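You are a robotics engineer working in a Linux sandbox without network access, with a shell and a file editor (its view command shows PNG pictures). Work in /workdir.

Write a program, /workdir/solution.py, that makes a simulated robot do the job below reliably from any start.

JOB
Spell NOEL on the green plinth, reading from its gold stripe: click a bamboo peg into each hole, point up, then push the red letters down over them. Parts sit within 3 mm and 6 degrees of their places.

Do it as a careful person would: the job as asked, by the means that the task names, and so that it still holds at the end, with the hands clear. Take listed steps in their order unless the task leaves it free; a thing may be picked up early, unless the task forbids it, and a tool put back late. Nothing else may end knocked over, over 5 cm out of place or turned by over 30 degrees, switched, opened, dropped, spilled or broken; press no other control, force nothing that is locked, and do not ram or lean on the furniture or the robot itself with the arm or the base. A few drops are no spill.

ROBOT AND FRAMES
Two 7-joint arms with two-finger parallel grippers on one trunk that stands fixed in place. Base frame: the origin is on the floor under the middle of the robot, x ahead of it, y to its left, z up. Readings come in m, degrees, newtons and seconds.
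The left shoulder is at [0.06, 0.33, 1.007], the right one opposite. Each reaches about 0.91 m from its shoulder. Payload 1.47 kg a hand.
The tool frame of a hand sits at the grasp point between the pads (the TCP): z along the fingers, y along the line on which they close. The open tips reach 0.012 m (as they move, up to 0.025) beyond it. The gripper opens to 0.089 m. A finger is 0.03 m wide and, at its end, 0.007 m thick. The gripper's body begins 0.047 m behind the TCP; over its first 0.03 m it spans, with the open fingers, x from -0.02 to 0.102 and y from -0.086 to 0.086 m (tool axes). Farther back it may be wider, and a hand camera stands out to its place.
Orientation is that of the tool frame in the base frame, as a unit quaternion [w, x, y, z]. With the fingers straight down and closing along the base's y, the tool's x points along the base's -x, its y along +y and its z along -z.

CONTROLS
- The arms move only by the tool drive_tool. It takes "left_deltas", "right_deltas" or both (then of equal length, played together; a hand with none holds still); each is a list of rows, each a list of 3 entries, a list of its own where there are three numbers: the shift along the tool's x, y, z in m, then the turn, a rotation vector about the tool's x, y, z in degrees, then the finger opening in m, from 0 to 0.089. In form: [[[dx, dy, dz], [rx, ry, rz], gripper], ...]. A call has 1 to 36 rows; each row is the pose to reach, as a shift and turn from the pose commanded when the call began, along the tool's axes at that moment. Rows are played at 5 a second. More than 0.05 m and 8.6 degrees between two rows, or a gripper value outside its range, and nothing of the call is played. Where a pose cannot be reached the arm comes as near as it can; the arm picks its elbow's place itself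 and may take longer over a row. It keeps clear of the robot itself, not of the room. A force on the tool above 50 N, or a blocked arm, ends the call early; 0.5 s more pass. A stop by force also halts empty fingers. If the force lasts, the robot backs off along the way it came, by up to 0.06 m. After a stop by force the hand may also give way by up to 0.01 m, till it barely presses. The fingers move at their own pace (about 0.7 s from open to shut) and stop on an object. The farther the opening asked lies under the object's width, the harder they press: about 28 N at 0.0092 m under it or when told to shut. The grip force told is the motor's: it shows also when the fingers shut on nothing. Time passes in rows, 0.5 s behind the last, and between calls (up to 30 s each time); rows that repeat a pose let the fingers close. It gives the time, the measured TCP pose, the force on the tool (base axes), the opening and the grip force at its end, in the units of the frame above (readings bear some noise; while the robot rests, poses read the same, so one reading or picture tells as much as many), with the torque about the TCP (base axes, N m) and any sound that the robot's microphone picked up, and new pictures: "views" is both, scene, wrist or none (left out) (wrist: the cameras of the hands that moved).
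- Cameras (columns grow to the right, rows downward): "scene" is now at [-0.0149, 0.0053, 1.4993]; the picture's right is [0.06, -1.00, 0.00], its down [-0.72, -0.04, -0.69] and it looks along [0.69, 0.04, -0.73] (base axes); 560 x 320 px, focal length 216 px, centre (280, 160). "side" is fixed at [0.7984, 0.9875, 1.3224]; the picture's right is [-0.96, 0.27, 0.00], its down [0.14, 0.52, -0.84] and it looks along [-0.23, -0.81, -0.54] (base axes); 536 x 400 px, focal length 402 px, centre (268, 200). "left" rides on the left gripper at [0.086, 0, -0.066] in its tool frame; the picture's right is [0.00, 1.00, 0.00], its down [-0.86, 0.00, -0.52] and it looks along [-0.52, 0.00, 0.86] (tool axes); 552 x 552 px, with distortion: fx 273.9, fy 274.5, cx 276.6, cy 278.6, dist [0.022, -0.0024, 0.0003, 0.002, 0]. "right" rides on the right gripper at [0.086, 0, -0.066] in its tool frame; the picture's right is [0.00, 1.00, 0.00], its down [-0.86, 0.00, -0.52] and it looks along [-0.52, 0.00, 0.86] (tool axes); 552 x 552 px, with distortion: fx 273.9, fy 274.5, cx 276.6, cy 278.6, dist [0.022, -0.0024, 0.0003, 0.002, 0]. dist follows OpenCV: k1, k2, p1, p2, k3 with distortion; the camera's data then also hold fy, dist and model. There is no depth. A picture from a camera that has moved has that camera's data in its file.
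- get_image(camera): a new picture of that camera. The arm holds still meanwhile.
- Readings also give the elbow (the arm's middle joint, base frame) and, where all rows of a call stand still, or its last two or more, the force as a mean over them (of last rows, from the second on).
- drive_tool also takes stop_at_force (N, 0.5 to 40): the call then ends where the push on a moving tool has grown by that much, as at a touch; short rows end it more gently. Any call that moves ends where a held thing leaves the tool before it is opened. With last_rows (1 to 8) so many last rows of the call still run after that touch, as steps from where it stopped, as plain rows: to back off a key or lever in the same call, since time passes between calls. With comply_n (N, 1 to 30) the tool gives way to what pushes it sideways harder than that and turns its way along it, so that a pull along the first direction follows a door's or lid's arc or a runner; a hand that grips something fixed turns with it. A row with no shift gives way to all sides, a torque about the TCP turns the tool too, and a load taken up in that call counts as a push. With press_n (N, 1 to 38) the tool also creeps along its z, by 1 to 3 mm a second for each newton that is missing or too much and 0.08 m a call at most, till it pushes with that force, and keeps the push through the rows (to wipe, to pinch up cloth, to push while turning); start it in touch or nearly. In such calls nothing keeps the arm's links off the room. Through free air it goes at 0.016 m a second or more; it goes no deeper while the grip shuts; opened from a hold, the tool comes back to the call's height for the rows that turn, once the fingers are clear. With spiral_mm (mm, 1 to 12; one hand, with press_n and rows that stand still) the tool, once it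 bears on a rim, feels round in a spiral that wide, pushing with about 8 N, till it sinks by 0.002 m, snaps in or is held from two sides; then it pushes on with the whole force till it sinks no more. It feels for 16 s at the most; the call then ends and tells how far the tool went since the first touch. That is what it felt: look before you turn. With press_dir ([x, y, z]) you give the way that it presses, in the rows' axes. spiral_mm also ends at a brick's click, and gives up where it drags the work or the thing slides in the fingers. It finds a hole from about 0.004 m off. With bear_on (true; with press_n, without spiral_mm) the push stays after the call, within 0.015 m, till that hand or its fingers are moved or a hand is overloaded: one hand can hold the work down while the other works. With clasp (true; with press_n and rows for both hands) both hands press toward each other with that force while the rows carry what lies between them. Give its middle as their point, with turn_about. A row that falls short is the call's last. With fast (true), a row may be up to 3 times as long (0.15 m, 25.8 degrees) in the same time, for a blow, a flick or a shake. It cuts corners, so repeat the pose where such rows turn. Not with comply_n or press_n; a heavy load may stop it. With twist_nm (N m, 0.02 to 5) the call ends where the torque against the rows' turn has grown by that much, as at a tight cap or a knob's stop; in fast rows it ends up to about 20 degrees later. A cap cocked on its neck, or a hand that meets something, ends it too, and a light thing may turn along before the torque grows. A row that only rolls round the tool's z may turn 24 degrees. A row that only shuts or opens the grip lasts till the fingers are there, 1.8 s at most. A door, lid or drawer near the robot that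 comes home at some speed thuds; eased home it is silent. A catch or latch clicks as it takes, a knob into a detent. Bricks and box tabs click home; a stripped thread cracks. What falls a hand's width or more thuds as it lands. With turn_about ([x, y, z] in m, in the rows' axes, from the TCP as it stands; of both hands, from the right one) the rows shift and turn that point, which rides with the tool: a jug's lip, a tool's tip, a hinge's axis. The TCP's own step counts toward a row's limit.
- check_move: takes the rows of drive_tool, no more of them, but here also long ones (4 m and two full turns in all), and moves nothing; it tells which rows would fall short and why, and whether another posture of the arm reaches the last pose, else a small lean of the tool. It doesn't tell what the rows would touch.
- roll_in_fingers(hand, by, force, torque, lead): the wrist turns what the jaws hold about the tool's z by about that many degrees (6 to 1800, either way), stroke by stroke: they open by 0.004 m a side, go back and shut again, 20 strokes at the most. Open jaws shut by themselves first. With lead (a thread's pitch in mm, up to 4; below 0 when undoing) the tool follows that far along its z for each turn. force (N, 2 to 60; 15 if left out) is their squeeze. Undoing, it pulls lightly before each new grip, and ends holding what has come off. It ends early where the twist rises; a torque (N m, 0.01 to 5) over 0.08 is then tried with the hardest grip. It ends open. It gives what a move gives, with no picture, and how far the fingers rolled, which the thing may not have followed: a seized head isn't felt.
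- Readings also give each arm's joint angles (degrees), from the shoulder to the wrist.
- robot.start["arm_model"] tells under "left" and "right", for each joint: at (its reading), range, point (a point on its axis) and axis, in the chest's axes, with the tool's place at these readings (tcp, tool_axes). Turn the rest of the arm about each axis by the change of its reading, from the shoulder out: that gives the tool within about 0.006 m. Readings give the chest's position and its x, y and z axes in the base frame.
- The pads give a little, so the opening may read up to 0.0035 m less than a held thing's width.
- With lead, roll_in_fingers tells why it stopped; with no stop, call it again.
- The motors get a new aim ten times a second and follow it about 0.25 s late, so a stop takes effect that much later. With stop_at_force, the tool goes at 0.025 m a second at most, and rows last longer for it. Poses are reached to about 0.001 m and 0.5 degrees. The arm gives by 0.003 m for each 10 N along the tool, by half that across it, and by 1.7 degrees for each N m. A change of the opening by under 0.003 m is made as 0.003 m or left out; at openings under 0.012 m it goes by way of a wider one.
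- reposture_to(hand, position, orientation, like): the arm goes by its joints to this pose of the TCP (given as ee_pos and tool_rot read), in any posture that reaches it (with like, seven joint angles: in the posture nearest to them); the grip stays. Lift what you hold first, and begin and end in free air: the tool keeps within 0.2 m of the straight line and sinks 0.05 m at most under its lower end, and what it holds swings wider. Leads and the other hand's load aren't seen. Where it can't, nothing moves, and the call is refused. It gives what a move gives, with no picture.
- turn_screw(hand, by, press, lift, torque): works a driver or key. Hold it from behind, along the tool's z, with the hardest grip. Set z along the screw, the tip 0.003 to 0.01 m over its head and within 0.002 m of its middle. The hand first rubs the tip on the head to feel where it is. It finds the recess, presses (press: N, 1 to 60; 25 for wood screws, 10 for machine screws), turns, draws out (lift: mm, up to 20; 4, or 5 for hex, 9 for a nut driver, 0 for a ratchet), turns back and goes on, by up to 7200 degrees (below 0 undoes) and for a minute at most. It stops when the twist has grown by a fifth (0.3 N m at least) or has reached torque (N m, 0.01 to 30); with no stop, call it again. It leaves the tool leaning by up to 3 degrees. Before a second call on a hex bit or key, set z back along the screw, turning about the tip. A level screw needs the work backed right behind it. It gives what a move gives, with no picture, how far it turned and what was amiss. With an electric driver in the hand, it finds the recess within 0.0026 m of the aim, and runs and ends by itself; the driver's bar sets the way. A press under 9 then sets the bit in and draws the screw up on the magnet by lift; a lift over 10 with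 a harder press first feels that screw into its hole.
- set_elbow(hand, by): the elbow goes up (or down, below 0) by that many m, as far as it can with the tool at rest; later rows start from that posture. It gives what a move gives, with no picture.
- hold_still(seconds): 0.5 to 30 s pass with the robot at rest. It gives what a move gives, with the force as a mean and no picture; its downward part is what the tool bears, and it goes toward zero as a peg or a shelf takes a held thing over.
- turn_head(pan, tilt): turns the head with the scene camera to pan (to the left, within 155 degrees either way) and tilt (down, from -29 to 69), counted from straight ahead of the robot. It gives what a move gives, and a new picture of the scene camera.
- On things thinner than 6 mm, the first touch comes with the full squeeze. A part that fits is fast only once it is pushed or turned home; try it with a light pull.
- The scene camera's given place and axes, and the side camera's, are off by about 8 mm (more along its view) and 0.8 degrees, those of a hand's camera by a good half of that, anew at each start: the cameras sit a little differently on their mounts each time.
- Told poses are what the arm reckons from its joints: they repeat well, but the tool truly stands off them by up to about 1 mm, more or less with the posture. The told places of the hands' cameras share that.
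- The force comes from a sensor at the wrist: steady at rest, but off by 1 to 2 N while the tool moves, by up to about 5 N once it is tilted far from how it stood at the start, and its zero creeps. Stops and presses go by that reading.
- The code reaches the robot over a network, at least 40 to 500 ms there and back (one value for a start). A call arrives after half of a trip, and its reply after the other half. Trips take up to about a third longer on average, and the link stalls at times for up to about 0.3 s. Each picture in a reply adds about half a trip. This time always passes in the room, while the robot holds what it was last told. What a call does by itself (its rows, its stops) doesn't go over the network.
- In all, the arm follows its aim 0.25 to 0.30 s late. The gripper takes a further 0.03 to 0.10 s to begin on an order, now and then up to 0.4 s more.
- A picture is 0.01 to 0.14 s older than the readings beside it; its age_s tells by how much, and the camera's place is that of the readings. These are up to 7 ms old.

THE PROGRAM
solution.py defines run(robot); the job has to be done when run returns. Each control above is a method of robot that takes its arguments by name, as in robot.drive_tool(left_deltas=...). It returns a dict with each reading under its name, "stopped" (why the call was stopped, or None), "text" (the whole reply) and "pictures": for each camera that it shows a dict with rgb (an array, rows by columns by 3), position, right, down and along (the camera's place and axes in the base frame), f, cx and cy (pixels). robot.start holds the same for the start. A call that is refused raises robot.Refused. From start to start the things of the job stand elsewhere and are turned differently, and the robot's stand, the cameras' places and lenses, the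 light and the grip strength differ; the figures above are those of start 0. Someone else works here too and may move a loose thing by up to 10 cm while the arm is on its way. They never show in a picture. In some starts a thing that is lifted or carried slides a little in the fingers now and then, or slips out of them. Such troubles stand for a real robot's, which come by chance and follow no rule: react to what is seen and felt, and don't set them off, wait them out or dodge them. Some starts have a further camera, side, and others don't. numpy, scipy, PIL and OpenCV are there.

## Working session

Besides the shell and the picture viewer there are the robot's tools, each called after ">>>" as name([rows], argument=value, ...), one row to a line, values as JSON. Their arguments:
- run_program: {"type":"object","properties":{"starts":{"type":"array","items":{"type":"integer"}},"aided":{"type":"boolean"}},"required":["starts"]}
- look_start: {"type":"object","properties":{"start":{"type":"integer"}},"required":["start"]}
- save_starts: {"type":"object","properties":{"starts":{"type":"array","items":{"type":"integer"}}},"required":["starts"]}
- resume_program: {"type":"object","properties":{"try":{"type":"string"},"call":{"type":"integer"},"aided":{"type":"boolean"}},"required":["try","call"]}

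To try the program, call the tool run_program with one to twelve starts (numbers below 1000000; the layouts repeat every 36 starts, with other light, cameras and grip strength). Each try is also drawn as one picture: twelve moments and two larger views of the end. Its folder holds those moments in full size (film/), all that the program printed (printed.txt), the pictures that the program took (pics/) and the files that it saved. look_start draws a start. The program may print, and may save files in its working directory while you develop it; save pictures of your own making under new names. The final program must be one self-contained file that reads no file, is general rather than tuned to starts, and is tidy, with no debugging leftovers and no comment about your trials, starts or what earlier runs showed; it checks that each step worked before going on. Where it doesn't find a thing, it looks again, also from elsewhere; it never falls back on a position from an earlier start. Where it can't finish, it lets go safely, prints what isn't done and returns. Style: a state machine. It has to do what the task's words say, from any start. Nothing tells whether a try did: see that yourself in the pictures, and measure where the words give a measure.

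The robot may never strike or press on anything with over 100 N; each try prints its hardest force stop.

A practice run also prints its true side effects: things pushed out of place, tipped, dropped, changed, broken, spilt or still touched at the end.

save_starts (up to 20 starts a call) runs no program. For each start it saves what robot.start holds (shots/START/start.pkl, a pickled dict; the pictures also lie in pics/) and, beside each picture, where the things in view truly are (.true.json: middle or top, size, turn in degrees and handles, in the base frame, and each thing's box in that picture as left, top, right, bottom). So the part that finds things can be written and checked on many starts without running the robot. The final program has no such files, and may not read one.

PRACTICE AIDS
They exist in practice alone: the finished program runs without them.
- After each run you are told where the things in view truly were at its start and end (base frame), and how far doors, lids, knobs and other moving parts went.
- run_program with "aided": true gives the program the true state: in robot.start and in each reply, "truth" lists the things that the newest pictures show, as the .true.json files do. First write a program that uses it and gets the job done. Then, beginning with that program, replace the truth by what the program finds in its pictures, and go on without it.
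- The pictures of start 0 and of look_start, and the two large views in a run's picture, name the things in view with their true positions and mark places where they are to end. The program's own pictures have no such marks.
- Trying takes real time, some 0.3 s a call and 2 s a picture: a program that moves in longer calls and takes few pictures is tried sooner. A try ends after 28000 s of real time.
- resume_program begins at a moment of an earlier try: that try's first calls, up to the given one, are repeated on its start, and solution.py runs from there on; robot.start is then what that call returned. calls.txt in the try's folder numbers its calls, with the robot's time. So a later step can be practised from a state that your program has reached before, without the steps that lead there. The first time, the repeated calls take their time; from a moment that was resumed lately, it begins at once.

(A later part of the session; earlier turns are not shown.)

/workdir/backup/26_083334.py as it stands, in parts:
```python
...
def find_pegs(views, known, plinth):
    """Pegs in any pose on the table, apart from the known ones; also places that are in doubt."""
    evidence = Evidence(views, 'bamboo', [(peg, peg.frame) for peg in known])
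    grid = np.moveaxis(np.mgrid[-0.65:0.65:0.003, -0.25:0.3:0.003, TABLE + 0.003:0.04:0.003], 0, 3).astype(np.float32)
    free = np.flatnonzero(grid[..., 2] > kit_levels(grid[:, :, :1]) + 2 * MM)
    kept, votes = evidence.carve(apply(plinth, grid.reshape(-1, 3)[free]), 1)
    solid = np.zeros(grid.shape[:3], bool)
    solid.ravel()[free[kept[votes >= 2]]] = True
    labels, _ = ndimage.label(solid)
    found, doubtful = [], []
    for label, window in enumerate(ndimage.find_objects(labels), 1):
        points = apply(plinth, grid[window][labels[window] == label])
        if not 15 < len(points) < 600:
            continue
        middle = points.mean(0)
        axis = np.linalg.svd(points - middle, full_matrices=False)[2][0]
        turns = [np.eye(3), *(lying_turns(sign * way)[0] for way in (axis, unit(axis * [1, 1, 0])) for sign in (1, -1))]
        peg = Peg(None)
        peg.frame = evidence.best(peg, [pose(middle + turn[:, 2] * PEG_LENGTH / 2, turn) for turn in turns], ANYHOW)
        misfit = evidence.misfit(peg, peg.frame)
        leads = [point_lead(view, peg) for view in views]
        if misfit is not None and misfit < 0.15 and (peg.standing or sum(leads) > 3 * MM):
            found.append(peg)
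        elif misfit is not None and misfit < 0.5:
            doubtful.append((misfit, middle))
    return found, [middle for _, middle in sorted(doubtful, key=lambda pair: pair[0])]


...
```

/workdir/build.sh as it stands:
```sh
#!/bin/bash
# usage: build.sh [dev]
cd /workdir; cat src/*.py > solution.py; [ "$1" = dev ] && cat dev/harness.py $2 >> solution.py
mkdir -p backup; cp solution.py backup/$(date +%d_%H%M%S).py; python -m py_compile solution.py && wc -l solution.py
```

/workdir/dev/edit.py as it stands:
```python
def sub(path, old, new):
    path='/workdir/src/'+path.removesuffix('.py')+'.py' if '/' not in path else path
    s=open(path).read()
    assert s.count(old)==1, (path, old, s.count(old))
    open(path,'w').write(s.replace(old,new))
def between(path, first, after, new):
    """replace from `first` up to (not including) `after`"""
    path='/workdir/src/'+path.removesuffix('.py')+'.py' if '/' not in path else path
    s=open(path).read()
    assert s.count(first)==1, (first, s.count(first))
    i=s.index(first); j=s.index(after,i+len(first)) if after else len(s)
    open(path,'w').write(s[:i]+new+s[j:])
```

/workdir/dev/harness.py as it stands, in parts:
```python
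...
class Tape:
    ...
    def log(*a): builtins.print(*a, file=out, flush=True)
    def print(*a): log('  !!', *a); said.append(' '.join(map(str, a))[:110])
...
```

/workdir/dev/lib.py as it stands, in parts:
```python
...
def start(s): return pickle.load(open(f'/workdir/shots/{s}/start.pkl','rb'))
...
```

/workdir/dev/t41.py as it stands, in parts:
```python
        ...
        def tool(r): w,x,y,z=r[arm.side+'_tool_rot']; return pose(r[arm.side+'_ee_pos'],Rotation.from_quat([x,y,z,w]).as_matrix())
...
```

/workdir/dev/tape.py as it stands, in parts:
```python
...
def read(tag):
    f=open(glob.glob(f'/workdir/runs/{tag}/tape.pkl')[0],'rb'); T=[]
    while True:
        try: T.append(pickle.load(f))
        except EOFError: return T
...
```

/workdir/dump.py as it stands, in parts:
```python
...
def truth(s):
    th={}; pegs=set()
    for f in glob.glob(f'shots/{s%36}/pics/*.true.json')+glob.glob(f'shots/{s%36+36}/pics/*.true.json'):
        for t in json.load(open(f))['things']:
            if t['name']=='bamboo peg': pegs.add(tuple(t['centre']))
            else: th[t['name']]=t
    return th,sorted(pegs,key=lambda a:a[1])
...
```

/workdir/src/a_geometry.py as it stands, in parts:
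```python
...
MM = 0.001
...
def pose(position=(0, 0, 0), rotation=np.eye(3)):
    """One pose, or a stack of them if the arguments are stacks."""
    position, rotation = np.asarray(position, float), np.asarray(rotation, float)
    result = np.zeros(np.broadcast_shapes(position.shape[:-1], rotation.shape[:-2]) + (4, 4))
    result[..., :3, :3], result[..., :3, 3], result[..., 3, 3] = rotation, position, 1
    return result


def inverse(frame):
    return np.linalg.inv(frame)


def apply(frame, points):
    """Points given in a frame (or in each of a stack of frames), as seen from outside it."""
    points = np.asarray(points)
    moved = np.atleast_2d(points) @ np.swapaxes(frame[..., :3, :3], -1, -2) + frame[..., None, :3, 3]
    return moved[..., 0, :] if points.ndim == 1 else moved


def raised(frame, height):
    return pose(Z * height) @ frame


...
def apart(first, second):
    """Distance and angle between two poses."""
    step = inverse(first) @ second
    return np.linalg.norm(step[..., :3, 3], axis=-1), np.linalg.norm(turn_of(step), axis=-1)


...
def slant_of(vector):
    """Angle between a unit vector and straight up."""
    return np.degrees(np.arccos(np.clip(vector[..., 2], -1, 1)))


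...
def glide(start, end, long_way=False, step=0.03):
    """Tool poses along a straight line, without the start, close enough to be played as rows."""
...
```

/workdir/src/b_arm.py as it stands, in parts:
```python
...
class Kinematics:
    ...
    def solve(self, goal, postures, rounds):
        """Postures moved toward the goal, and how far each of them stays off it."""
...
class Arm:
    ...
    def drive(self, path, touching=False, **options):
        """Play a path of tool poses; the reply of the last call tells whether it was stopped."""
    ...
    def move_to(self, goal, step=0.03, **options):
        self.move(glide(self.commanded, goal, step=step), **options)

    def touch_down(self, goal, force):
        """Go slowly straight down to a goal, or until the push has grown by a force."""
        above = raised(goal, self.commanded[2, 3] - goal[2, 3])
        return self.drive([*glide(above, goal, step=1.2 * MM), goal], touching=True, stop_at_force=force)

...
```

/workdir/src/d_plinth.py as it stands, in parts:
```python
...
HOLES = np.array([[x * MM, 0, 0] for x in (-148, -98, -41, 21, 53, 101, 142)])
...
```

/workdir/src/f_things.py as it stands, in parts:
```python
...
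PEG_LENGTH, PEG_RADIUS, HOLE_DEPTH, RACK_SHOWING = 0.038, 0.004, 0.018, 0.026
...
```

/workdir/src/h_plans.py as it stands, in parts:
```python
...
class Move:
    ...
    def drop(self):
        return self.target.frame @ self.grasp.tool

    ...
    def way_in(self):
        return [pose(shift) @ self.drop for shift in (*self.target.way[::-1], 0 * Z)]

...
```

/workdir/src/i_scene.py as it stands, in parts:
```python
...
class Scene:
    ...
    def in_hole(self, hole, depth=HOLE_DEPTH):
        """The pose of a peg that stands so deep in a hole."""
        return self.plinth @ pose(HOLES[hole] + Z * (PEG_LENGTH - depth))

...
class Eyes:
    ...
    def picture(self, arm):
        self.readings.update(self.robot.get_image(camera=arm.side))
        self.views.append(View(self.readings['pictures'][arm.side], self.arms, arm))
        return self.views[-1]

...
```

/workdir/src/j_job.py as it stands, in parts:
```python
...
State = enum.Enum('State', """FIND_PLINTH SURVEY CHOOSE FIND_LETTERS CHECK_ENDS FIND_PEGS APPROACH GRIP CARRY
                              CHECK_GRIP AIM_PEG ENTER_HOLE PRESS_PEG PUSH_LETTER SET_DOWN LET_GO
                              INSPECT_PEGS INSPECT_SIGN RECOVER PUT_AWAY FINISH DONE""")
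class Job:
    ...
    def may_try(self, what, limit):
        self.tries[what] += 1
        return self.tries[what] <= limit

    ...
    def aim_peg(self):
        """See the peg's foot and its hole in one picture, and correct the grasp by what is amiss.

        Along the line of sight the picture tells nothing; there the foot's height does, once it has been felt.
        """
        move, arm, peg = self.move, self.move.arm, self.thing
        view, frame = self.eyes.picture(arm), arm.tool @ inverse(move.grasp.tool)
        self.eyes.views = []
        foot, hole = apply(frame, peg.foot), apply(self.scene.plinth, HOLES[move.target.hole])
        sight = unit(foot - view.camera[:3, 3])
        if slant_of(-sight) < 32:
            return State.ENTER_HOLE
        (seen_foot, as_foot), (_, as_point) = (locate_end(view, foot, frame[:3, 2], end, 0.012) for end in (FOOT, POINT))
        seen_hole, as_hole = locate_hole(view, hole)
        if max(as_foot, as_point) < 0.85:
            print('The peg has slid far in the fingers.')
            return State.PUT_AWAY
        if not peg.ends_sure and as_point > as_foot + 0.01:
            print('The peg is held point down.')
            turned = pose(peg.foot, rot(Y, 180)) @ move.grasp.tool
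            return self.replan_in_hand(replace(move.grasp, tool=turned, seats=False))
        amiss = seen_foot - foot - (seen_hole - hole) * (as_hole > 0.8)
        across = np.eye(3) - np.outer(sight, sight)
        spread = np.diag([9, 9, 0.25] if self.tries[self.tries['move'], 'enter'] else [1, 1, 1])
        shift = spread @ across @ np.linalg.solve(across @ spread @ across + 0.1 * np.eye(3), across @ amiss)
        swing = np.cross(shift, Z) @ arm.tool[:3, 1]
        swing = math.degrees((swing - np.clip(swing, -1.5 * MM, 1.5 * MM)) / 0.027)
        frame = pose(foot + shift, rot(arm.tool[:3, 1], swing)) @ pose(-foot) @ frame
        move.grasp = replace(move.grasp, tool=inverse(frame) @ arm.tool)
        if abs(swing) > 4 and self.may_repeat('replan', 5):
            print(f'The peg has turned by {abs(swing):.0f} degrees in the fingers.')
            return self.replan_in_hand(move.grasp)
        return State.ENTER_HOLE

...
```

```bash
cd /workdir; grep -n -B22 -A1 "^ENTRY B n0" runs/022_start1/log.txt | cut -c1-170; grep -n -B14 -A1 "^ENTRY B n0" runs/022_start2/log.txt | cut -c1-170; grep -c "slid far" runs/022*/log.txt; grep -B8 "slid far" runs/022_start1/log.txt | grep -v "APPR\|CARRY\|CHECK\|AIM\|GRIP" | cut -c1-120 | tail -28
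```

```text
67-    MOVE peg left 14/-102 > 14/-102 from [-148.0, 0.0, 33.6] to [-148.0, 0.0, 20.0] lean 0 rows 1
68-146s [75] APPROACH
69-    measure peg misfit 0.886 err [6.4, -13.4, 11.7] tilt 0/90 yaw 23.0
70-  !! The peg is not where it was.
71-150s [78] CHOOSE
72-150s [78] FIND_PEGS
73-150s [78] CHOOSE
74-    MOVE peg left 15/-93 > 14/-102 from [-80.0, -120.0, 14.0] to [-148.0, 0.0, 26.0] lean 0 rows 4
75-150s [78] APPROACH
76-    measure peg misfit 0.041 err [-0.5, -0.5, 1.1] tilt 0/0
77-154s [82] GRIP
78-    w 7.9
79-157s [84] CARRY
80-160s [85] CHECK_GRIP
81-160s [85] AIM_PEG
82-    locate_end [-1.9, -0.4, -1.5] 0.851
83-    locate_end [-2.6, -1.7, -3.2] 0.713
84-    locate_hole [-3.6, -3.8, 0.0] 0.425
85-    aimed err [-1.5, -0.4, 0.2] tilt 0/1
86-160s [86] ENTER_HOLE
87-    [91] drive_tool {'stopped': 'row 5 (left hand): the force on the tool changed by as much as was asked; the c'}
88-    [92] drive_tool {'stopped': 'row 10 (left hand): it sank and bears again, or is held from two sides; the com', 'rst touch': [-0.0035, 0.0023, -0.0077]}
89:ENTRY B n0 tool 15 off -0.1 1.3 depth -6.2 1.6 1.6 true 0 tilt 4 moved 0.5 3.7 8s F [0.3, -0.5, 0.5] left hand): it sank and bears again, or i
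90-    off [0.2, 0.2, 23.7] [-0.2, 0.0, -0.3] w 7.9
143-176s [104] APPROACH
144-    measure peg misfit 0.055 err [-0.1, 0.4, 0.3] tilt 0/0
145-178s [107] GRIP
146-    w 8.2
147-182s [109] CARRY
148-184s [110] CHECK_GRIP
149-184s [110] AIM_PEG
150-    locate_end [1.0, 0.4, 0.7] 0.893
151-    locate_end [0.5, -1.0, -0.9] 0.746
152-    locate_hole [8.0, 5.4, 0.0] 0.392
153-    aimed err [0.9, 1.4, 0.3] tilt 0/0
154-184s [111] ENTER_HOLE
155-    [116] drive_tool {'stopped': 'row 2 (left hand): the force on the tool changed by as much as was asked; the c'}
156-    [117] drive_tool {'stopped': 'row 10 (left hand): it sank and bears again, or is held from two sides; the com', 'rst touch': [-0.0009, 0.0022, -0.0053]}
157:ENTRY B n0 tool 15 off 1.0 -0.0 depth -4.5 1.1 1.1 true 0 tilt 10 moved 2.3 1.0 6s F [0.8, 0.8, 0.8] left hand): it sank and bears again, or i
158-    off [0.1, -0.4, 23.7] [0.4, 0.2, -0.3] w 8.2
runs/022_start1/log.txt:6
runs/022_start12/log.txt:0
runs/022_start2/log.txt:2
runs/022_start21/log.txt:0
runs/022_start3/log.txt:0
runs/022_start9/log.txt:0
    locate_end [-3.1, -7.2, -9.1] 0.810
    locate_hole [-3.6, -2.8, 0.0] 0.646
  !! The peg has slid far in the fingers.
--
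    w 7.9
    locate_end [-2.6, -6.3, -7.9] 0.815
    locate_end [-2.9, -7.3, -9.1] 0.824
    locate_hole [-4.0, -2.6, 0.0] 0.651
  !! The peg has slid far in the fingers.
--
    w 7.9
    locate_end [-3.1, -5.3, -7.0] 0.697
    locate_end [-4.2, -6.6, -9.0] 0.732
    locate_hole [-3.6, -2.8, 0.0] 0.630
  !! The peg has slid far in the fingers.
--
    w 7.9
    locate_end [-4.4, -5.1, -8.0] 0.710
    locate_end [-4.9, -6.0, -9.2] 0.650
    locate_hole [-3.6, -2.2, 0.0] 0.659
  !! The peg has slid far in the fingers.
--
292s [178] RECOVER
    MOVE peg left 14/-132 > 14/-117 from [-319.6, -38.8, 24.6] to [-148.0, 0.0, 26.0] lean 0 rows 12
    locate_end [-3.2, -4.7, -6.5] 0.687
    locate_end [-4.2, -6.1, -8.5] 0.714
    locate_hole [-3.4, -2.0, 0.0] 0.632
  !! The peg has slid far in the fingers.
```

```bash
cd /workdir; awk '/^ENTRY - n0 tool 15 off -1.6/ {f=NR} {a[NR]=$0} END {for(i=f-14;i<f+50;i++) print a[i]}' runs/022_start9/log.txt | grep -v "AIM_PEG\|CHECK_GRIP\|CARRY$\|^    off\|ENTER_HOLE$" | cut -c1-135; grep -h "PRESS " runs/022_start3/log.txt | head -8
```

```text
    MOVE peg left 15/-117 > 15/-127 from [-40.0, -120.0, 14.0] to [-98.0, 0.0, 26.0] lean 0 rows 4
163s [100] APPROACH
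    measure peg misfit 0.083 err [0.6, 0.1, 0.4] tilt 0/0
166s [104] GRIP
    w 7.9
    locate_end [0.3, -0.3, 0.2] 0.995
    locate_end [-1.2, -1.1, -1.8] 0.967
    locate_hole [4.0, 0.8, 0.0] 0.927
    aimed err [-0.5, 0.8, -3.2] tilt 0/2
    [113] drive_tool {'stopped': 'row 6 (left hand): the force on the tool changed by as much as was asked; the c'}
ENTRY - n0 tool 15 off -1.6 0.1 depth 3.0 3.0 3.6 true 0 tilt 1 moved 0.0 0.0 0s F [0.4, 0.8, 0.9] 
    locate_end [2.1, -0.4, 1.8] 0.995
    locate_end [0.6, -1.3, -0.1] 0.969
    locate_hole [3.2, 0.4, 0.0] 0.910
    aimed err [0.5, 1.2, -2.8] tilt 0/2
    [122] drive_tool {'stopped': 'row 6 (left hand): the force on the tool changed by as much as was asked; the c'}
ENTRY D n1 tool 15 off -0.3 -1.3 depth 0.3 2.9 4.0 true 1 tilt 1 moved 0.5 -0.7 8s F [-2.5, 2.3, 4.7] 
    locate_end [2.1, -0.6, 1.6] 0.991
    locate_end [0.5, -1.3, -0.3] 0.963
    locate_hole [4.6, 0.0, 0.0] 0.910
    aimed err [-1.2, 0.8, -2.5] tilt 0/1
    [132] drive_tool {'stopped': 'row 8 (left hand): the force on the tool changed by as much as was asked; the c'}
ENTRY - n2 tool 15 off -0.3 -0.0 depth 2.9 2.9 4.0 true 1 tilt 1 moved 0.0 0.0 0s F [0.3, 0.2, 0.5] 
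206s [134] LET_GO
211s [138] CHOOSE
    MOVE peg left 0/-132 > 0/-132 from [-98.0, 0.0, 34.0] to [-98.0, 0.0, 20.0] lean 0 rows 1
211s [138] APPROACH
    measure peg misfit 1.0 err [11.6, -43.9, 6.5] tilt 0/83 yaw 80.0
  !! The peg is not where it was.
213s [141] CHOOSE
    MOVE peg left 15/-114 > 15/-127 from [0.0, -120.0, 14.0] to [-98.0, 0.0, 26.0] lean 0 rows 4
213s [141] APPROACH
    measure peg misfit 0.045 err [0.5, 0.1, 0.4] tilt 0/0
217s [145] GRIP
    w 7.9
    locate_end [0.1, -0.9, -0.4] 0.994
    locate_end [-1.4, -1.8, -2.4] 0.964
    locate_hole [4.8, -0.4, 0.0] 0.916
    aimed err [-1.6, 0.8, -1.7] tilt 1/0
    [151] drive_tool {'stopped': 'row 5 (left hand): the force on the tool changed by as much as was asked; the c'}
    [152] drive_tool {'stopped': 'row 10 (left hand): it sank and bears again, or is held from two sides; the com', 'rst touch': [0.000
ENTRY A n0 tool 16 off -0.1 1.3 depth -1.4 10.5 10.5 true 8 tilt 8 moved 0.1 -0.8 12s F [1.2, -0.3, 0.8] left hand): it sank and bears 
    locate_end [8.0, 2.1, 8.8] 0.971
    locate_end [6.4, 1.3, 6.8] 0.956
    locate_hole [-8.0, -8.0, 0.0] 0.000
  !! The peg has turned by 32 degrees in the fingers.
    aimed err [4.9, 2.7, -6.4] tilt 32/2
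  !! PRESS 0.0 [ 1. -1.  4.] [-0.2, -0.1, 2.6] None
  !! PRESS 0.0 [ 2.4 -1.3  3.1] [-7.6, 1.6, 21.3] None
  !! PRESS 0.0 [ 2.1 -1.2  3.1] [-7.3, 1.7, 19.8] None
  !! PRESS 0.0 [ 1.8 -0.7  4.4] [0.2, 0.3, 2.4] None
  !! PRESS 0.0 [ 2.8 -1.5  3.4] [-6.0, 1.4, 20.6] None
  !! PRESS 0.0 [ 2.3 -1.4  3. ] [-6.0, 1.6, 19.8] None
  !! PRESS 0.0 [ 1.6 -1.1  5.2] [0.3, -0.1, 3.1] None
  !! PRESS 0.0 [ 1.2 -0.7  3.5] [-6.2, 2.6, 22.8] None
```

```bash
cd /workdir/dev; cat > t43.py <<'E'
from tape import *
for tag in sys.argv[1:]:
    T=read(tag); last={}; out=[]
    for n,(name,args,r) in enumerate(T):
        if isinstance(r,dict):
            for t in r.get('truth') or []:
                if t['name'] in('sign plinth','sign kit board'):
                    k=(tuple(t['centre']),t['yaw'],t['tilt'])
                    if last.get(t['name'])!=k: last[t['name']]=k; out.append(f"{n}{t['name'][5]}{np.rint(np.array(k[0])*1e3).astype(int).tolist()}{k[1]:.0f}/{k[2]:.0f}")
    print(tag,' '.join(out)[:900])
E
python t43.py 022_start9 022_start3 022_start12; grep -h locate_hole ../runs/022_start9/log.txt | awk '{printf "%s%s %s | ",$2,$3,$5}'; echo; grep -h locate_hole ../runs/022_start3/log.txt | awk '{printf "%s%s %s | ",$2,$3,$5}'; grep -n "def kit_levels" -B3 -A22 ../src/g_room.py
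```

```text
022_start9 0k[635, 30, 752]-90/0 0p[695, 30, 764]-90/0 50p[695, 29, 764]-90/0 53p[695, 29, 771]-90/2 54p[695, 30, 775]-90/4 56p[693, 30, 775]-89/4 60p[693, 29, 771]-89/2 61p[693, 29, 769]-89/2 62p[694, 29, 768]-89/8 65p[693, 29, 771]-89/2 66p[692, 29, 775]-89/4 68p[692, 29, 777]-89/4 70p[692, 29, 772]-89/3 71p[691, 29, 769]-89/2 72p[692, 29, 769]-89/4 83p[693, 29, 768]-89/9 84p[693, 29, 768]-89/7 91p[693, 29, 768]-89/9 92p[693, 29, 768]-89/8 98p[694, 29, 768]-89/9 99p[694, 29, 768]-89/8 108p[695, 29, 768]-89/8 116p[694, 29, 768]-89/7 117p[695, 29, 768]-89/8 123p[696, 29, 768]-90/8 126p[695, 29, 768]-89/8 132p[696, 29, 768]-90/8 152p[695, 29, 768]-89/8 154p[695, 30, 775]-90/4 155p[696, 31, 782]-90/6 157p[697, 31, 785]-90/6 159p[697, 32, 779]-90/6 160p[697, 32, 772]-90/4 162p[698, 33, 780]-90/6 163p[697, 32, 785]-90/6 165p[697, 31, 779]-90/6 166p[696, 30, 770]-90/5 168p[697, 30, 768]-91/8 184p[698, 3
022_start3 0k[585, 30, 752]-90/0 0p[645, 30, 764]-90/0 41p[644, 30, 764]-90/0 44p[644, 29, 764]-90/0 58p[645, 29, 764]-90/0 96p[644, 29, 764]-90/0 103p[645, 29, 764]-90/0 106p[644, 29, 764]-90/0 112p[644, 31, 764]-90/0 123p[645, 31, 764]-90/0 131p[645, 30, 764]-90/0 149p[646, 31, 764]-90/0 150p[646, 30, 764]-90/0 152p[645, 29, 764]-90/0 159p[645, 30, 764]-90/0 166p[644, 30, 764]-90/0 189p[645, 30, 764]-90/0 215p[645, 29, 764]-90/0 224p[644, 29, 764]-90/0 233p[644, 31, 764]-90/0 234p[645, 31, 764]-90/0 236p[644, 31, 764]-90/0 245p[645, 31, 764]-90/0 282p[644, 31, 764]-90/0 284p[644, 30, 764]-90/0 290p[644, 31, 764]-90/0 308p[645, 31, 764]-90/0
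022_start12 0k[635, 30, 752]-90/0 0p[695, 30, 764]-90/0 49p[695, 30, 772]-90/3 50p[695, 30, 777]-90/4 52p[696, 28, 778]-90/4 56p[696, 28, 773]-90/3 57p[697, 29, 769]-90/2 58p[696, 29, 768]-90/4 59p[696, 29, 768]-91/5 60p[696, 31, 771]-90/2 61p[695, 31, 764]-90/0 115p[694, 31, 764]-90/0 123p[696, 29, 764]-90/0 161p[696, 30, 764]-90/0 166p[695, 31, 764]-90/0 169p[694, 31, 764]-90/0 174p[696, 30, 764]-90/0 217p[696, 31, 764]-90/0 227p[696, 30, 764]-90/0 282p[695, 30, 764]-90/0 283p[695, 29, 764]-90/0 285p[695, 30, 764]-90/0 308p[696, 31, 764]-90/0 308k[636, 30, 752]-90/0
[-0.2,-0.8, 0.942 | [-8.0,-8.0, 0.000 | [3.2,8.0, 0.063 | [3.4,1.6, 0.161 | [4.0,0.8, 0.927 | [3.2,0.4, 0.910 | [4.6,0.0, 0.910 | [4.8,-0.4, 0.916 | [-8.0,-8.0, 0.000 | [4.0,2.4, 0.973 | [-0.6,0.0, 0.939 | [-0.8,-0.4, 0.938 | [-0.4,0.4, 0.943 | [-1.2,0.2, 0.943 | [-0.6,0.0, 0.946 | [0.0,0.2, 0.951 | 
[0.0,-0.8, 0.929 | [-1.0,-1.2, 0.933 | [-0.8,-1.4, 0.936 | [0.4,-1.6, 0.915 | [-0.8,-1.2, 0.908 | [-0.6,-1.6, 0.938 | [0.0,0.0, 0.936 | [0.2,-1.6, 0.915 | [0.6,-0.4, 0.933 | [0.0,-1.2, 0.922 | [0.2,-1.2, 0.933 | [-0.4,-1.2, 0.938 | [0.2,0.4, 0.927 | [0.0,0.4, 0.924 | [-0.4,-0.6, 0.933 | 36-       ((-190, 190), (-44, 44), -0.012), ((-175, 175), (-30, 30), 0.0)]             # cradle, plinth
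37-
38-
39:def kit_levels(points):
40-    """The level of the table or the kit under points, all in the plinth's frame."""
41-    x, y, levels = points[..., 0] / MM, points[..., 1] / MM, TABLE
42-    for (left, right), (near, far), level in KIT:
43-        levels = np.where((left < x) & (x < right) & (near < y) & (y < far), level, levels)
44-    return levels
45-
46-
47-def kit_relief(plinth):
48-    middles = [corner + (np.arange(size) + 0.5) * Relief.CELL for corner, size in zip(Relief.CORNER, Relief.SHAPE)]
49-    return Relief(plinth[2, 3] + kit_levels(apply(inverse(plinth), level_grid(*middles, 0.0))))
50-
51-
52-def find_clutter(views, plinth):
53-    """Points within the other things that stand on the table around the board."""
54-    grid = np.moveaxis(np.mgrid[-0.6:0.6:0.006, -0.18:0.3:0.006, TABLE + 0.006:0.12:0.006], 0, 3)
55-    columns = apply(plinth, grid[kit_levels(grid[:, :, 0]) == TABLE])
56-    kept, votes = Evidence(views, 'pale').carve(columns.reshape(-1, 3), 0)
57-    solid = np.zeros(columns.shape[:2], bool)
58-    solid.ravel()[kept[votes >= 2]] = True
59-    return columns[solid & (solid.cumsum(1) > 0.6 * np.arange(solid.shape[1]))]
60-
61-
```

```bash
cd /workdir/dev; cat > o_entry.py <<'E'
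PEGS_ONLY=True
_instrument=instrument
def instrument(job,tape,log):
    rng=np.random.default_rng(zlib.crc32(tape.start['pictures']['scene']['rgb'].tobytes())); count=[rng.integers(3),rng.integers(4)]
    def true(self,c):
        self.eyes.picture(self.move.arm); self.eyes.views=[]; t=min(tape.pegs,key=lambda t:np.linalg.norm(c-t['centre']))
        return f"true {(.795-t['centre'][2])*1e3:.0f} tilt {t['tilt']:.0f} pl {tape.truth['sign plinth']['tilt']:.0f}"
    def enter_hole(self=job):
        move, arm, peg, scene = self.move, self.move.arm, self.thing, self.scene
        n=self.tries[self.tries['move'],'enter']; self.tries[self.tries['move'],'enter']+=1
        y=arm.commanded[:3,1]; x=np.cross(y,Z); down=(-arm.commanded[2,:3]).tolist()
        a=rng.uniform(0,6.28); r=1.3*(n<1); off=(r*math.cos(a),r*math.sin(a))
        allowed = PEG_LENGTH + scene.top - move.target.frame[2, 3]
        rim = pose((off[0]*x+off[1]*y)*MM + allowed * Z) @ move.drop
        arm.move_to(raised(rim, 3 * MM), step=0.005); D=lambda:(rim[2,3]-arm.tool[2,3])*1e3
        arm.touch_down(raised(rim,-allowed),3); d0=D(); t0=arm.tool; k='-'; reply={}
        if d0<2.5:
            k=(2,3,4)[count[0]%3]; count[0]+=1; c=arm.commanded
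            reply=arm.drive([pose((x*math.cos(i*.7)+y*math.sin(i*.7))*(.6+i*.05)*MM)@c for i in range(36)],press_n=k,comply_n=3,press_dir=down)
        d1=D(); t1=arm.tool
        if 2.5<d1<10: arm.drive([arm.commanded]*6,press_n=7,comply_n=1.5,press_dir=down)
        d2=D(); c=arm.commanded
        if 2.5<d2<9: arm.drive([pose((x*math.cos(i*.8)+y*math.sin(i*.8))*MM)@c for i in range(16)],press_n=7,comply_n=2,press_dir=down)
        d3=D()
        log(f"ENTRY {k} n{n} tool {slant_of(-t0[:3,2]):.0f} off {off[0]:.1f} {off[1]:.1f} depth {d0:.1f} {d1:.1f} {d2:.1f} {d3:.1f} {true(self,apply(arm.tool@inverse(move.grasp.tool),-Z*.019))} moved {(t1-t0)[:3,3]@x*1e3:.1f} {(t1-t0)[:3,3]@y*1e3:.1f}",str(reply.get('stopped') or '')[19:60])
        depth=d3*MM
        if depth>4.5*MM:
            peg.hole, peg.rim, peg.frame = move.target.hole, scene.top, scene.in_hole(move.target.hole, depth); return State.LET_GO
        move.grasp = replace(move.grasp, tool=raised(move.grasp.tool, -min(d1,d0+1)*MM))
        arm.drive(glide(arm.commanded,raised(arm.commanded,.004),step=.003),touching=True)
        arm.move_to(move.way_in[0], step=0.005)
        return State.AIM_PEG if n<4 else State.PUT_AWAY
    def press_peg(self=job):
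        move, arm, peg = self.move, self.move.arm, self.thing; k=count[1]%4; count[1]+=1
        arm.move_to(raised(move.pick, 8 * MM), step=0.008); down=(-arm.commanded[2,:3]).tolist()
        arm.touch_down(raised(move.drop,-.003),2); t0=arm.tool; T0=self.readings['time_s']; f0=np.array(arm.read('contact_force')); c=arm.commanded
        try:
            if k==0: reply=arm.drive([c]*12,press_n=24,comply_n=1.5,press_dir=down)
            if k==1: reply=arm.drive([c]*12,press_n=24,spiral_mm=1,press_dir=down)
            if k==2: reply=arm.drive(glide(c,raised(c,move.drop[2,3]-c[2,3]-.01),step=.001),touching=True,comply_n=1.5,stop_at_force=26)
            if k==3: reply=arm.drive([c]*12,press_n=24,press_dir=down)
        except self.robot.Refused as e: reply={}; log('REFUSED',k,e)
        arm.commanded=t1=arm.tool; F=np.array(arm.read('contact_force'))-f0; T1=self.readings['time_s']
        arm.move_to(raised(arm.commanded, 0.02), step=0.01)
        log(f"PRESS k{k} {'SNAP' if 'snap' in str(reply.get('heard')) else '----'} tool {slant_of(-t0[:3,2]):.0f} from {(t0[2,3]-move.drop[2,3])*1e3:.1f} to {(t1[2,3]-move.drop[2,3])*1e3:.1f} went",((t1-t0)[:2,3]*1e3).round(1),f'turn {apart(t0,t1)[1]:.1f} F',F.round(0),f"{T1-T0:.0f}s",true(self,apply(peg.frame,peg.foot/2)))
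        peg.clicked |= 'snap' in str(reply.get('heard'))
        peg.home = peg.clicked or not self.may_try(('press', peg.hole), 3)
        peg.frame = self.scene.in_hole(peg.hole, HOLE_DEPTH if peg.home else 0.012)
        self.pegs_inspected = True
        return State.CHOOSE
    job.enter_hole=enter_hole; job.press_peg=press_peg; job.MOST_MOVES=26; job.MOST_SEARCHES=2
    _instrument(job,tape,log)
E
cat > p.py <<'E'
from edit import *
between('j_job.py','        amiss = seen_foot - foot - (seen_hole','        swing = np.cross(shift, Z)','''        if as_hole > 0.8:
            self.scene.shift_plinth(seen_hole - hole)
            move.target = replace(move.target, frame=pose(seen_hole - hole) @ move.target.frame)
        across = np.eye(3) - np.outer(sight, sight)
        spread = np.diag([9, 9, 0.25] if move.source.upright or self.tries[self.tries['move'], 'enter'] else [1, 1, 4])
        shift = spread @ across @ np.linalg.solve(across @ spread @ across + 0.1 * np.eye(3), across @ (seen_foot - foot))
''')
sub('j_job.py','''            self.scene.shift_plinth(seen_hole - hole)
''','')
sub('j_job.py','''foot, hole = apply(frame, peg.foot), apply(self.scene.plinth, HOLES[move.target.hole])''','''foot, hole = apply(frame, peg.foot), move.target.frame[:3, 3] * [1, 1, 0] + Z * self.scene.top''')
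sub('j_job.py','move.source.upright or','peg.standing or')
E
python p.py; cd ..; grep -n "peg.standing or" -B22 -A10 src/j_job.py | head -5;  ./build.sh dev dev/o_entry.py; python -c "import solution"
```

```text
432-
433-        Along the line of sight the picture tells nothing; there the foot's height does, once it has been felt.
434-        """
435-        move, arm, peg = self.move, self.move.arm, self.thing
436-        view, frame = self.eyes.picture(arm), arm.tool @ inverse(move.grasp.tool)
2462 solution.py
```

>>> run_program(starts=[9,2,1,12,3,21,5,34], aided=true)

```text
start 9: the program ran to its end; ended at 504 s after 312 calls; force stops 0; side effects: none; picture: runs/023_start9/film.png
truly, at the start (base frame, m): tall letter n middle [0.544, -0.202, 0.807], turned -53.0 degrees; tall letter o middle [0.74, 0.248, 0.807], turned -19.0 degrees; tall letter e middle [0.656, -0.231, 0.807], turned 171.0 degrees; tall letter l middle [0.56, 0.288, 0.807], turned 171.0 degrees; bamboo peg middle [0.575, 0.15, 0.771], turned -90.0 degrees; bamboo peg middle [0.575, 0.11, 0.771], turned -90.0 degrees; bamboo peg middle [0.575, 0.07, 0.771], turned -90.0 degrees; bamboo peg middle [0.575, 0.03, 0.771], turned -90.0 degrees; bamboo peg middle [0.575, -0.01, 0.771], turned -90.0 degrees; bamboo peg middle [0.575, -0.05, 0.771], turned -90.0 degrees; bamboo peg middle [0.575, -0.09, 0.771], turned -90.0 degrees; sign kit board middle [0.635, 0.03, 0.752], turned -90.0 degrees; sign plinth middle [0.695, 0.03, 0.764], turned -90.0 degrees; foam number three middle [0.908, -0.255, 0.762], turned 114.0 degrees; round template middle [0.904, -0.238, 0.74], turned -90.0 degrees
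truly, at the end (base frame, m): tall letter n middle [0.544, -0.202, 0.807], turned -53.0 degrees; tall letter o middle [0.74, 0.248, 0.807], turned -19.0 degrees; tall letter e middle [0.656, -0.231, 0.807], turned 171.0 degrees; tall letter l middle [0.56, 0.288, 0.807], turned 171.0 degrees; bamboo peg middle [0.696, 0.179, 0.776], turned -88.0 degrees; bamboo peg middle [0.696, 0.129, 0.776], turned -88.0 degrees; bamboo peg middle [0.696, 0.072, 0.776], turned -90.0 degrees; bamboo peg middle [0.696, 0.01, 0.776], turned -90.0 degrees; bamboo peg middle [0.696, -0.022, 0.776], turned -87.0 degrees; bamboo peg middle [0.696, -0.07, 0.776], turned -77.0 degrees; bamboo peg middle [0.696, -0.111, 0.776], turned -93.0 degrees
truly, parts that move: second pink pin box lid turns from 0 (shut) to 95 (open) degrees: -0 at the start, -0 to -0 on the way, -0 at the end
t=504 calls=312 Not done: no peg is clicked into hole 5; the N is not on its pegs; the O is not on its pegs; the E is not on i

start 2: the program ran to its end; ended at 619 s after 387 calls; force stops 0; side effects: none; picture: runs/023_start2/film.png
truly, at the start (base frame, m): tall letter n middle [0.488, -0.346, 0.807], turned 132.0 degrees; tall letter o middle [0.561, 0.326, 0.807], turned 79.0 degrees; tall letter e middle [0.625, -0.249, 0.807], turned -139.0 degrees; tall letter l middle [0.552, 0.243, 0.807], turned 174.0 degrees; bamboo peg middle [0.475, 0.1, 0.771], turned -90.0 degrees; bamboo peg middle [0.475, 0.06, 0.771], turned -90.0 degrees; bamboo peg middle [0.475, 0.02, 0.771], turned -90.0 degrees; bamboo peg middle [0.475, -0.02, 0.771], turned -90.0 degrees; bamboo peg middle [0.475, -0.06, 0.771], turned -90.0 degrees; bamboo peg middle [0.475, -0.1, 0.771],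 turned -90.0 degrees; bamboo peg middle [0.475, -0.14, 0.771], turned -90.0 degrees; sign plinth middle [0.595, -0.02, 0.764], turned -90.0 degrees; sign kit board middle [0.535, -0.02, 0.752], turned -90.0 degrees; foam letter b middle [0.783, -0.044, 0.761], turned 171.0 degrees; number one template middle [0.803, 0.166, 0.74], turned -90.0 degrees; set square middle [0.786, 0.091, 0.741], turned -178.0 degrees
truly, at the end (base frame, m): tall letter n middle [0.473, 0.218, 0.807], turned 120.0 degrees; tall letter o middle [0.561, 0.326, 0.807], turned 79.0 degrees; tall letter e middle [0.514, -0.345, 0.807], turned -150.0 degrees; tall letter l middle [0.552, 0.243, 0.807], turned 174.0 degrees; bamboo peg middle [0.596, 0.129, 0.776], turned -88.0 degrees; bamboo peg middle [0.596, 0.079, 0.776], turned -91.0 degrees; bamboo peg middle [0.596, 0.022, 0.776], turned -96.0 degrees; bamboo peg middle [0.555, -0.033, 0.771], turned -94.0 degrees; bamboo peg middle [0.596, -0.04, 0.776], turned -98.0 degrees; bamboo peg middle [0.524, -0.091, 0.756], turned -79.0 degrees; bamboo peg middle [0.596, -0.12, 0.776], turned -92.0 degrees
truly, parts that move: second pink pin box lid turns from 0 (shut) to 95 (open) degrees: -0 at the start, -0 to -0 on the way, -0 at the end
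t=618 calls=387 The peg has turned by 4 degrees in the fingers. | CARRY: the left hand did not get there (stopped in row 8 (left hand): the held thing left the tool; the comman | CARRY: the right hand did not get there (stopped in row 7 (right hand): the held thing left the tool; the comm | The peg is not where it was. | Not done: no peg is clicked into hole 4; no peg is clicked into hole 5; no peg is clicked into hole 7; the N i

start 1: the program ran to its end; ended at 569 s after 378 calls; force stops 0; side effects: none; picture: runs/023_start1/film.png
truly, at the start (base frame, m): tall letter n middle [0.724, -0.32, 0.807], turned 9.0 degrees; tall letter o middle [0.692, 0.259, 0.807], turned 171.0 degrees; tall letter e middle [0.606, -0.282, 0.807], turned 152.0 degrees; tall letter l middle [0.584, 0.381, 0.807], turned 149.0 degrees; bamboo peg middle [0.625, 0.15, 0.771], turned -90.0 degrees; bamboo peg middle [0.625, 0.11, 0.771], turned -90.0 degrees; bamboo peg middle [0.625, 0.07, 0.771], turned -90.0 degrees; bamboo peg middle [0.625, 0.03, 0.771], turned -90.0 degrees; bamboo peg middle [0.625, -0.01, 0.771], turned -90.0 degrees; bamboo peg middle [0.625, -0.05, 0.771], turned -90.0 degrees; bamboo peg middle [0.625, -0.09, 0.771], turned -90.0 degrees
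truly, at the end (base frame, m): tall letter n middle [0.725, -0.32, 0.807], turned 9.0 degrees; tall letter o middle [0.693, 0.259, 0.807], turned 171.0 degrees; tall letter e middle [0.607, -0.282, 0.807], turned 152.0 degrees; tall letter l middle [0.585, 0.381, 0.807], turned 149.0 degrees; bamboo peg middle [0.747, 0.178, 0.776], turned -78.0 degrees; bamboo peg middle [0.747, 0.128, 0.776], turned -87.0 degrees; bamboo peg middle [0.747, 0.071, 0.776], turned -80.0 degrees; bamboo peg middle [0.747, 0.009, 0.776], turned -100.0 degrees; bamboo peg middle [0.747, -0.023, 0.776], turned -83.0 degrees; bamboo peg middle [0.747, -0.071, 0.776], turned -97.0 degrees; bamboo peg middle [0.626, -0.09, 0.771], turned -90.0 degrees
truly, parts that move: second pink pin box lid turns from 0 (shut) to 95 (open) degrees: -0 at the start, -0 to -0 on the way, -0 at the end
t=569 calls=378 Not done: no peg is clicked into hole 1; no peg is clicked into hole 3; no peg is clicked into hole 7; the N i

start 12: the program ran to its end; ended at 587 s after 350 calls; force stops 0; side effects: none; picture: runs/023_start12/film.png
truly, at the start (base frame, m): tall letter n middle [0.614, -0.189, 0.807], turned -74.0 degrees; tall letter o middle [0.529, 0.145, 0.807], turned 76.0 degrees; tall letter e middle [0.747, -0.412, 0.755], turned -150.0 degrees; tall letter l middle [0.731, 0.308, 0.807], turned 95.0 degrees; bamboo peg middle [0.575, 0.15, 0.771], turned -90.0 degrees; bamboo peg middle [0.575, 0.11, 0.771], turned -90.0 degrees; bamboo peg middle [0.575, 0.07, 0.771], turned -90.0 degrees; bamboo peg middle [0.575, 0.03, 0.771], turned -90.0 degrees; bamboo peg middle [0.575, -0.01, 0.771], turned -90.0 degrees; bamboo peg middle [0.575, -0.05, 0.771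], turned -90.0 degrees; bamboo peg middle [0.575, -0.09, 0.771], turned -90.0 degrees; sign kit board middle [0.635, 0.03, 0.752], turned -90.0 degrees; sign plinth middle [0.695, 0.03, 0.764], turned -90.0 degrees
truly, at the end (base frame, m): tall letter n middle [0.614, -0.189, 0.807], turned -74.0 degrees; tall letter o middle [0.53, 0.145, 0.807], turned 76.0 degrees; tall letter e middle [0.747, -0.412, 0.755], turned -150.0 degrees; tall letter l middle [0.732, 0.308, 0.807], turned 95.0 degrees; bamboo peg middle [0.696, 0.177, 0.776], turned -150.0 degrees; bamboo peg middle [0.696, 0.127, 0.776], turned -135.0 degrees; bamboo peg middle [0.696, 0.07, 0.776], turned -104.0 degrees; bamboo peg middle [0.696, 0.008, 0.776], turned -81.0 degrees; bamboo peg middle [0.696, -0.024, 0.776], turned -89.0 degrees; bamboo peg middle [0.696, -0.072, 0.776], turned -90.0 degrees; bamboo peg middle [0.696, -0.113, 0.776], turned -99.0 degrees
truly, parts that move: second pink pin box lid turns from 0 (shut) to 95 (open) degrees: -0 at the start, -0 to -0 on the way, -0 at the end
t=587 calls=350 Not done: the N is not on its pegs; the O is not on its pegs; the E is not on its pegs; the L is not on its pe

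start 3: the program ran to its end; ended at 542 s after 342 calls; force stops 0; side effects: none; picture: runs/023_start3/film.png
truly, at the start (base frame, m): tall letter n middle [0.54, -0.29, 0.807], turned -107.0 degrees; tall letter o middle [0.686, 0.391, 0.807], turned -52.0 degrees; tall letter e middle [0.647, -0.29, 0.807], turned -50.0 degrees; tall letter l middle [0.586, 0.301, 0.807], turned -95.0 degrees; bamboo peg middle [0.525, 0.15, 0.771], turned -90.0 degrees; bamboo peg middle [0.525, 0.11, 0.771], turned -90.0 degrees; bamboo peg middle [0.525, 0.07, 0.771], turned -90.0 degrees; bamboo peg middle [0.525, 0.03, 0.771], turned -90.0 degrees; bamboo peg middle [0.525, -0.01, 0.771], turned -90.0 degrees; bamboo peg middle [0.525, -0.05, 0.771], turned -90.0 degrees; bamboo peg middle [0.525, -0.09, 0.771], turned -90.0 degrees; sign kit board middle [0.585, 0.03, 0.752], turned -90.0 degrees; sign plinth middle [0.645, 0.03, 0.764], turned -90.0 degrees
truly, at the end (base frame, m): tall letter n middle [0.54, -0.29, 0.807], turned -107.0 degrees; tall letter o middle [0.686, 0.391, 0.807], turned -52.0 degrees; tall letter e middle [0.647, -0.29, 0.807], turned -50.0 degrees; tall letter l middle [0.586, 0.301, 0.807], turned -95.0 degrees; bamboo peg middle [0.646, 0.179, 0.776], turned -87.0 degrees; bamboo peg middle [0.646, 0.129, 0.776], turned -90.0 degrees; bamboo peg middle [0.644, 0.086, 0.78], turned 2.0 degrees; bamboo peg middle [0.645, 0.01, 0.776], turned -88.0 degrees; bamboo peg middle [0.645, -0.022, 0.777], turned -88.0 degrees; bamboo peg middle [0.645, -0.07, 0.776], turned -90.0 degrees; bamboo peg middle [0.645, -0.111, 0.776], turned -98.0 degrees
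truly, parts that move: second pink pin box lid turns from 0 (shut) to 95 (open) degrees: -0 at the start, -0 to -0 on the way, -0 at the end
t=542 calls=342 Not done: no peg is clicked into hole 3; the N is not on its pegs; the O is not on its pegs; the E is not on i

start 21: the program ran to its end; ended at 722 s after 366 calls; force stops 0; side effects: none; picture: runs/023_start21/film.png
truly, at the start (base frame, m): tall letter n middle [0.705, -0.284, 0.807], turned -98.0 degrees; tall letter o middle [0.641, 0.247, 0.807], turned 56.0 degrees; tall letter e middle [0.721, -0.096, 0.807], turned 89.0 degrees; tall letter l middle [0.712, 0.309, 0.807], turned -79.0 degrees; bamboo peg middle [0.675, 0.15, 0.771], turned -90.0 degrees; bamboo peg middle [0.675, 0.11, 0.771], turned -90.0 degrees; bamboo peg middle [0.675, 0.07, 0.771], turned -90.0 degrees; bamboo peg middle [0.675, 0.03, 0.771], turned -90.0 degrees; bamboo peg middle [0.675, -0.01, 0.771], turned -90.0 degrees; bamboo peg middle [0.675, -0.05, 0.771], turned -90.0 degrees; bamboo peg middle [0.675, -0.09, 0.771], turned -90.0 degrees; sign kit board middle [0.735, 0.03, 0.752], turned -90.0 degrees
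truly, at the end (base frame, m): tall letter n middle [0.706, -0.285, 0.807], turned -98.0 degrees; tall letter o middle [0.642, 0.247, 0.807], turned 56.0 degrees; tall letter e middle [0.722, -0.097, 0.807], turned 89.0 degrees; tall letter l middle [0.713, 0.308, 0.807], turned -79.0 degrees; bamboo peg middle [0.797, 0.178, 0.776], turned -116.0 degrees; bamboo peg middle [0.797, 0.128, 0.783], turned -83.0 degrees; bamboo peg middle [0.807, 0.092, 0.78], turned 103.0 degrees; bamboo peg middle [0.796, 0.009, 0.783], turned -82.0 degrees; bamboo peg middle [0.796, -0.023, 0.783], turned -81.0 degrees; bamboo peg middle [0.796, -0.07, 0.785], turned -61.0 degrees; bamboo peg middle [0.676, -0.09, 0.771], turned -90.0 degrees
t=722 calls=366 The peg has turned by 4 degrees in the fingers. | The peg is not where it was. | PRESS_PEG: the left hand did not get there (out of reach) | Not done: no peg is clicked into hole 2; no peg is clicked into hole 3; no peg is clicked into hole 4; no peg

start 5: the program ran to its end; ended at 700 s after 371 calls; force stops 0; side effects: none; picture: runs/023_start5/film.png
truly, at the start (base frame, m): tall letter n middle [0.601, -0.258, 0.807], turned -179.0 degrees; tall letter o middle [0.774, 0.372, 0.807], turned 129.0 degrees; tall letter e middle [0.638, -0.364, 0.755], turned 155.0 degrees; tall letter l middle [0.691, 0.316, 0.807], turned 124.0 degrees; bamboo peg middle [0.625, 0.2, 0.771], turned -90.0 degrees; bamboo peg middle [0.625, 0.16, 0.771], turned -90.0 degrees; bamboo peg middle [0.625, 0.12, 0.771], turned -90.0 degrees; bamboo peg middle [0.625, 0.08, 0.771], turned -90.0 degrees; bamboo peg middle [0.625, 0.04, 0.771], turned -90.0 degrees; bamboo peg middle [0.625, 0.0, 0.771], turned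 -90.0 degrees; bamboo peg middle [0.625, -0.04, 0.771], turned -90.0 degrees; sign kit board middle [0.685, 0.08, 0.752], turned -90.0 degrees; sign plinth middle [0.745, 0.08, 0.764], turned -90.0 degrees
truly, at the end (base frame, m): tall letter n middle [0.602, -0.258, 0.807], turned -179.0 degrees; tall letter o middle [0.775, 0.372, 0.807], turned 130.0 degrees; tall letter e middle [0.638, -0.364, 0.755], turned 155.0 degrees; tall letter l middle [0.692, 0.316, 0.807], turned 124.0 degrees; bamboo peg middle [0.747, 0.227, 0.776], turned -89.0 degrees; bamboo peg middle [0.747, 0.177, 0.776], turned -87.0 degrees; bamboo peg middle [0.747, 0.12, 0.776], turned -89.0 degrees; bamboo peg middle [0.747, 0.058, 0.776], turned -85.0 degrees; bamboo peg middle [0.747, 0.026, 0.776], turned -86.0 degrees; bamboo peg middle [0.747, -0.022, 0.776], turned -94.0 degrees; bamboo peg middle [0.747, -0.063, 0.776], turned -99.0 degrees
t=699 calls=371 Not done: no peg is clicked into hole 4; no peg is clicked into hole 5; the N is not on its pegs; the O is not

start 34: the program ran to its end; ended at 436 s after 284 calls; force stops 0; side effects: none; picture: runs/023_start34/film.png
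truly, at the start (base frame, m): tall letter n middle [0.578, -0.07, 0.807], turned 71.0 degrees; tall letter o middle [0.586, 0.383, 0.807], turned 125.0 degrees; tall letter e middle [0.673, 0.008, 0.807], turned 105.0 degrees; tall letter l middle [0.679, 0.373, 0.807], turned -162.0 degrees; bamboo peg middle [0.625, 0.2, 0.771], turned -90.0 degrees; bamboo peg middle [0.625, 0.16, 0.771], turned -90.0 degrees; bamboo peg middle [0.625, 0.12, 0.771], turned -90.0 degrees; bamboo peg middle [0.625, 0.08, 0.771], turned -90.0 degrees; bamboo peg middle [0.625, 0.04, 0.771], turned -90.0 degrees; bamboo peg middle [0.625, 0.0, 0.771], turned -90.0 degrees; bamboo peg middle [0.625, -0.04, 0.771], turned -90.0 degrees; sign kit board middle [0.685, 0.08, 0.752], turned -90.0 degrees; sign plinth middle [0.745, 0.08, 0.764], turned -90.0 degrees
truly, at the end (base frame, m): tall letter n middle [0.578, -0.07, 0.807], turned 71.0 degrees; tall letter o middle [0.586, 0.383, 0.807], turned 125.0 degrees; tall letter e middle [0.673, 0.008, 0.807], turned 105.0 degrees; tall letter l middle [0.679, 0.373, 0.807], turned -162.0 degrees; bamboo peg middle [0.746, 0.228, 0.776], turned -90.0 degrees; bamboo peg middle [0.745, 0.178, 0.776], turned -89.0 degrees; bamboo peg middle [0.745, 0.121, 0.776], turned -84.0 degrees; bamboo peg middle [0.745, 0.059, 0.776], turned -80.0 degrees; bamboo peg middle [0.625, 0.04, 0.771], turned -90.0 degrees; bamboo peg middle [0.744, -0.021, 0.786], turned 42.0 degrees; bamboo peg middle [0.625, -0.04, 0.771], turned -90.0 degrees
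t=436 calls=284 PRESS_PEG: row 1 steps farther than a row can; nothing moved | PRESS_PEG: row 1 steps farther than a row can; nothing moved | PRESS_PEG: row 1 steps farther than a row can; nothing moved | PRESS_PEG: row 1 steps farther than a row can; nothing moved | PRESS_PEG: row 1 steps farther than a row can; nothing moved | PRESS_PEG: row 1 steps farther than a row can; nothing moved | PRESS_PEG: row 1 steps farther than a row can; nothing moved | Not done: no peg is clicked into hole 5; no peg is clicked into hole 6; no peg is clicked into hole 7; the N i
```

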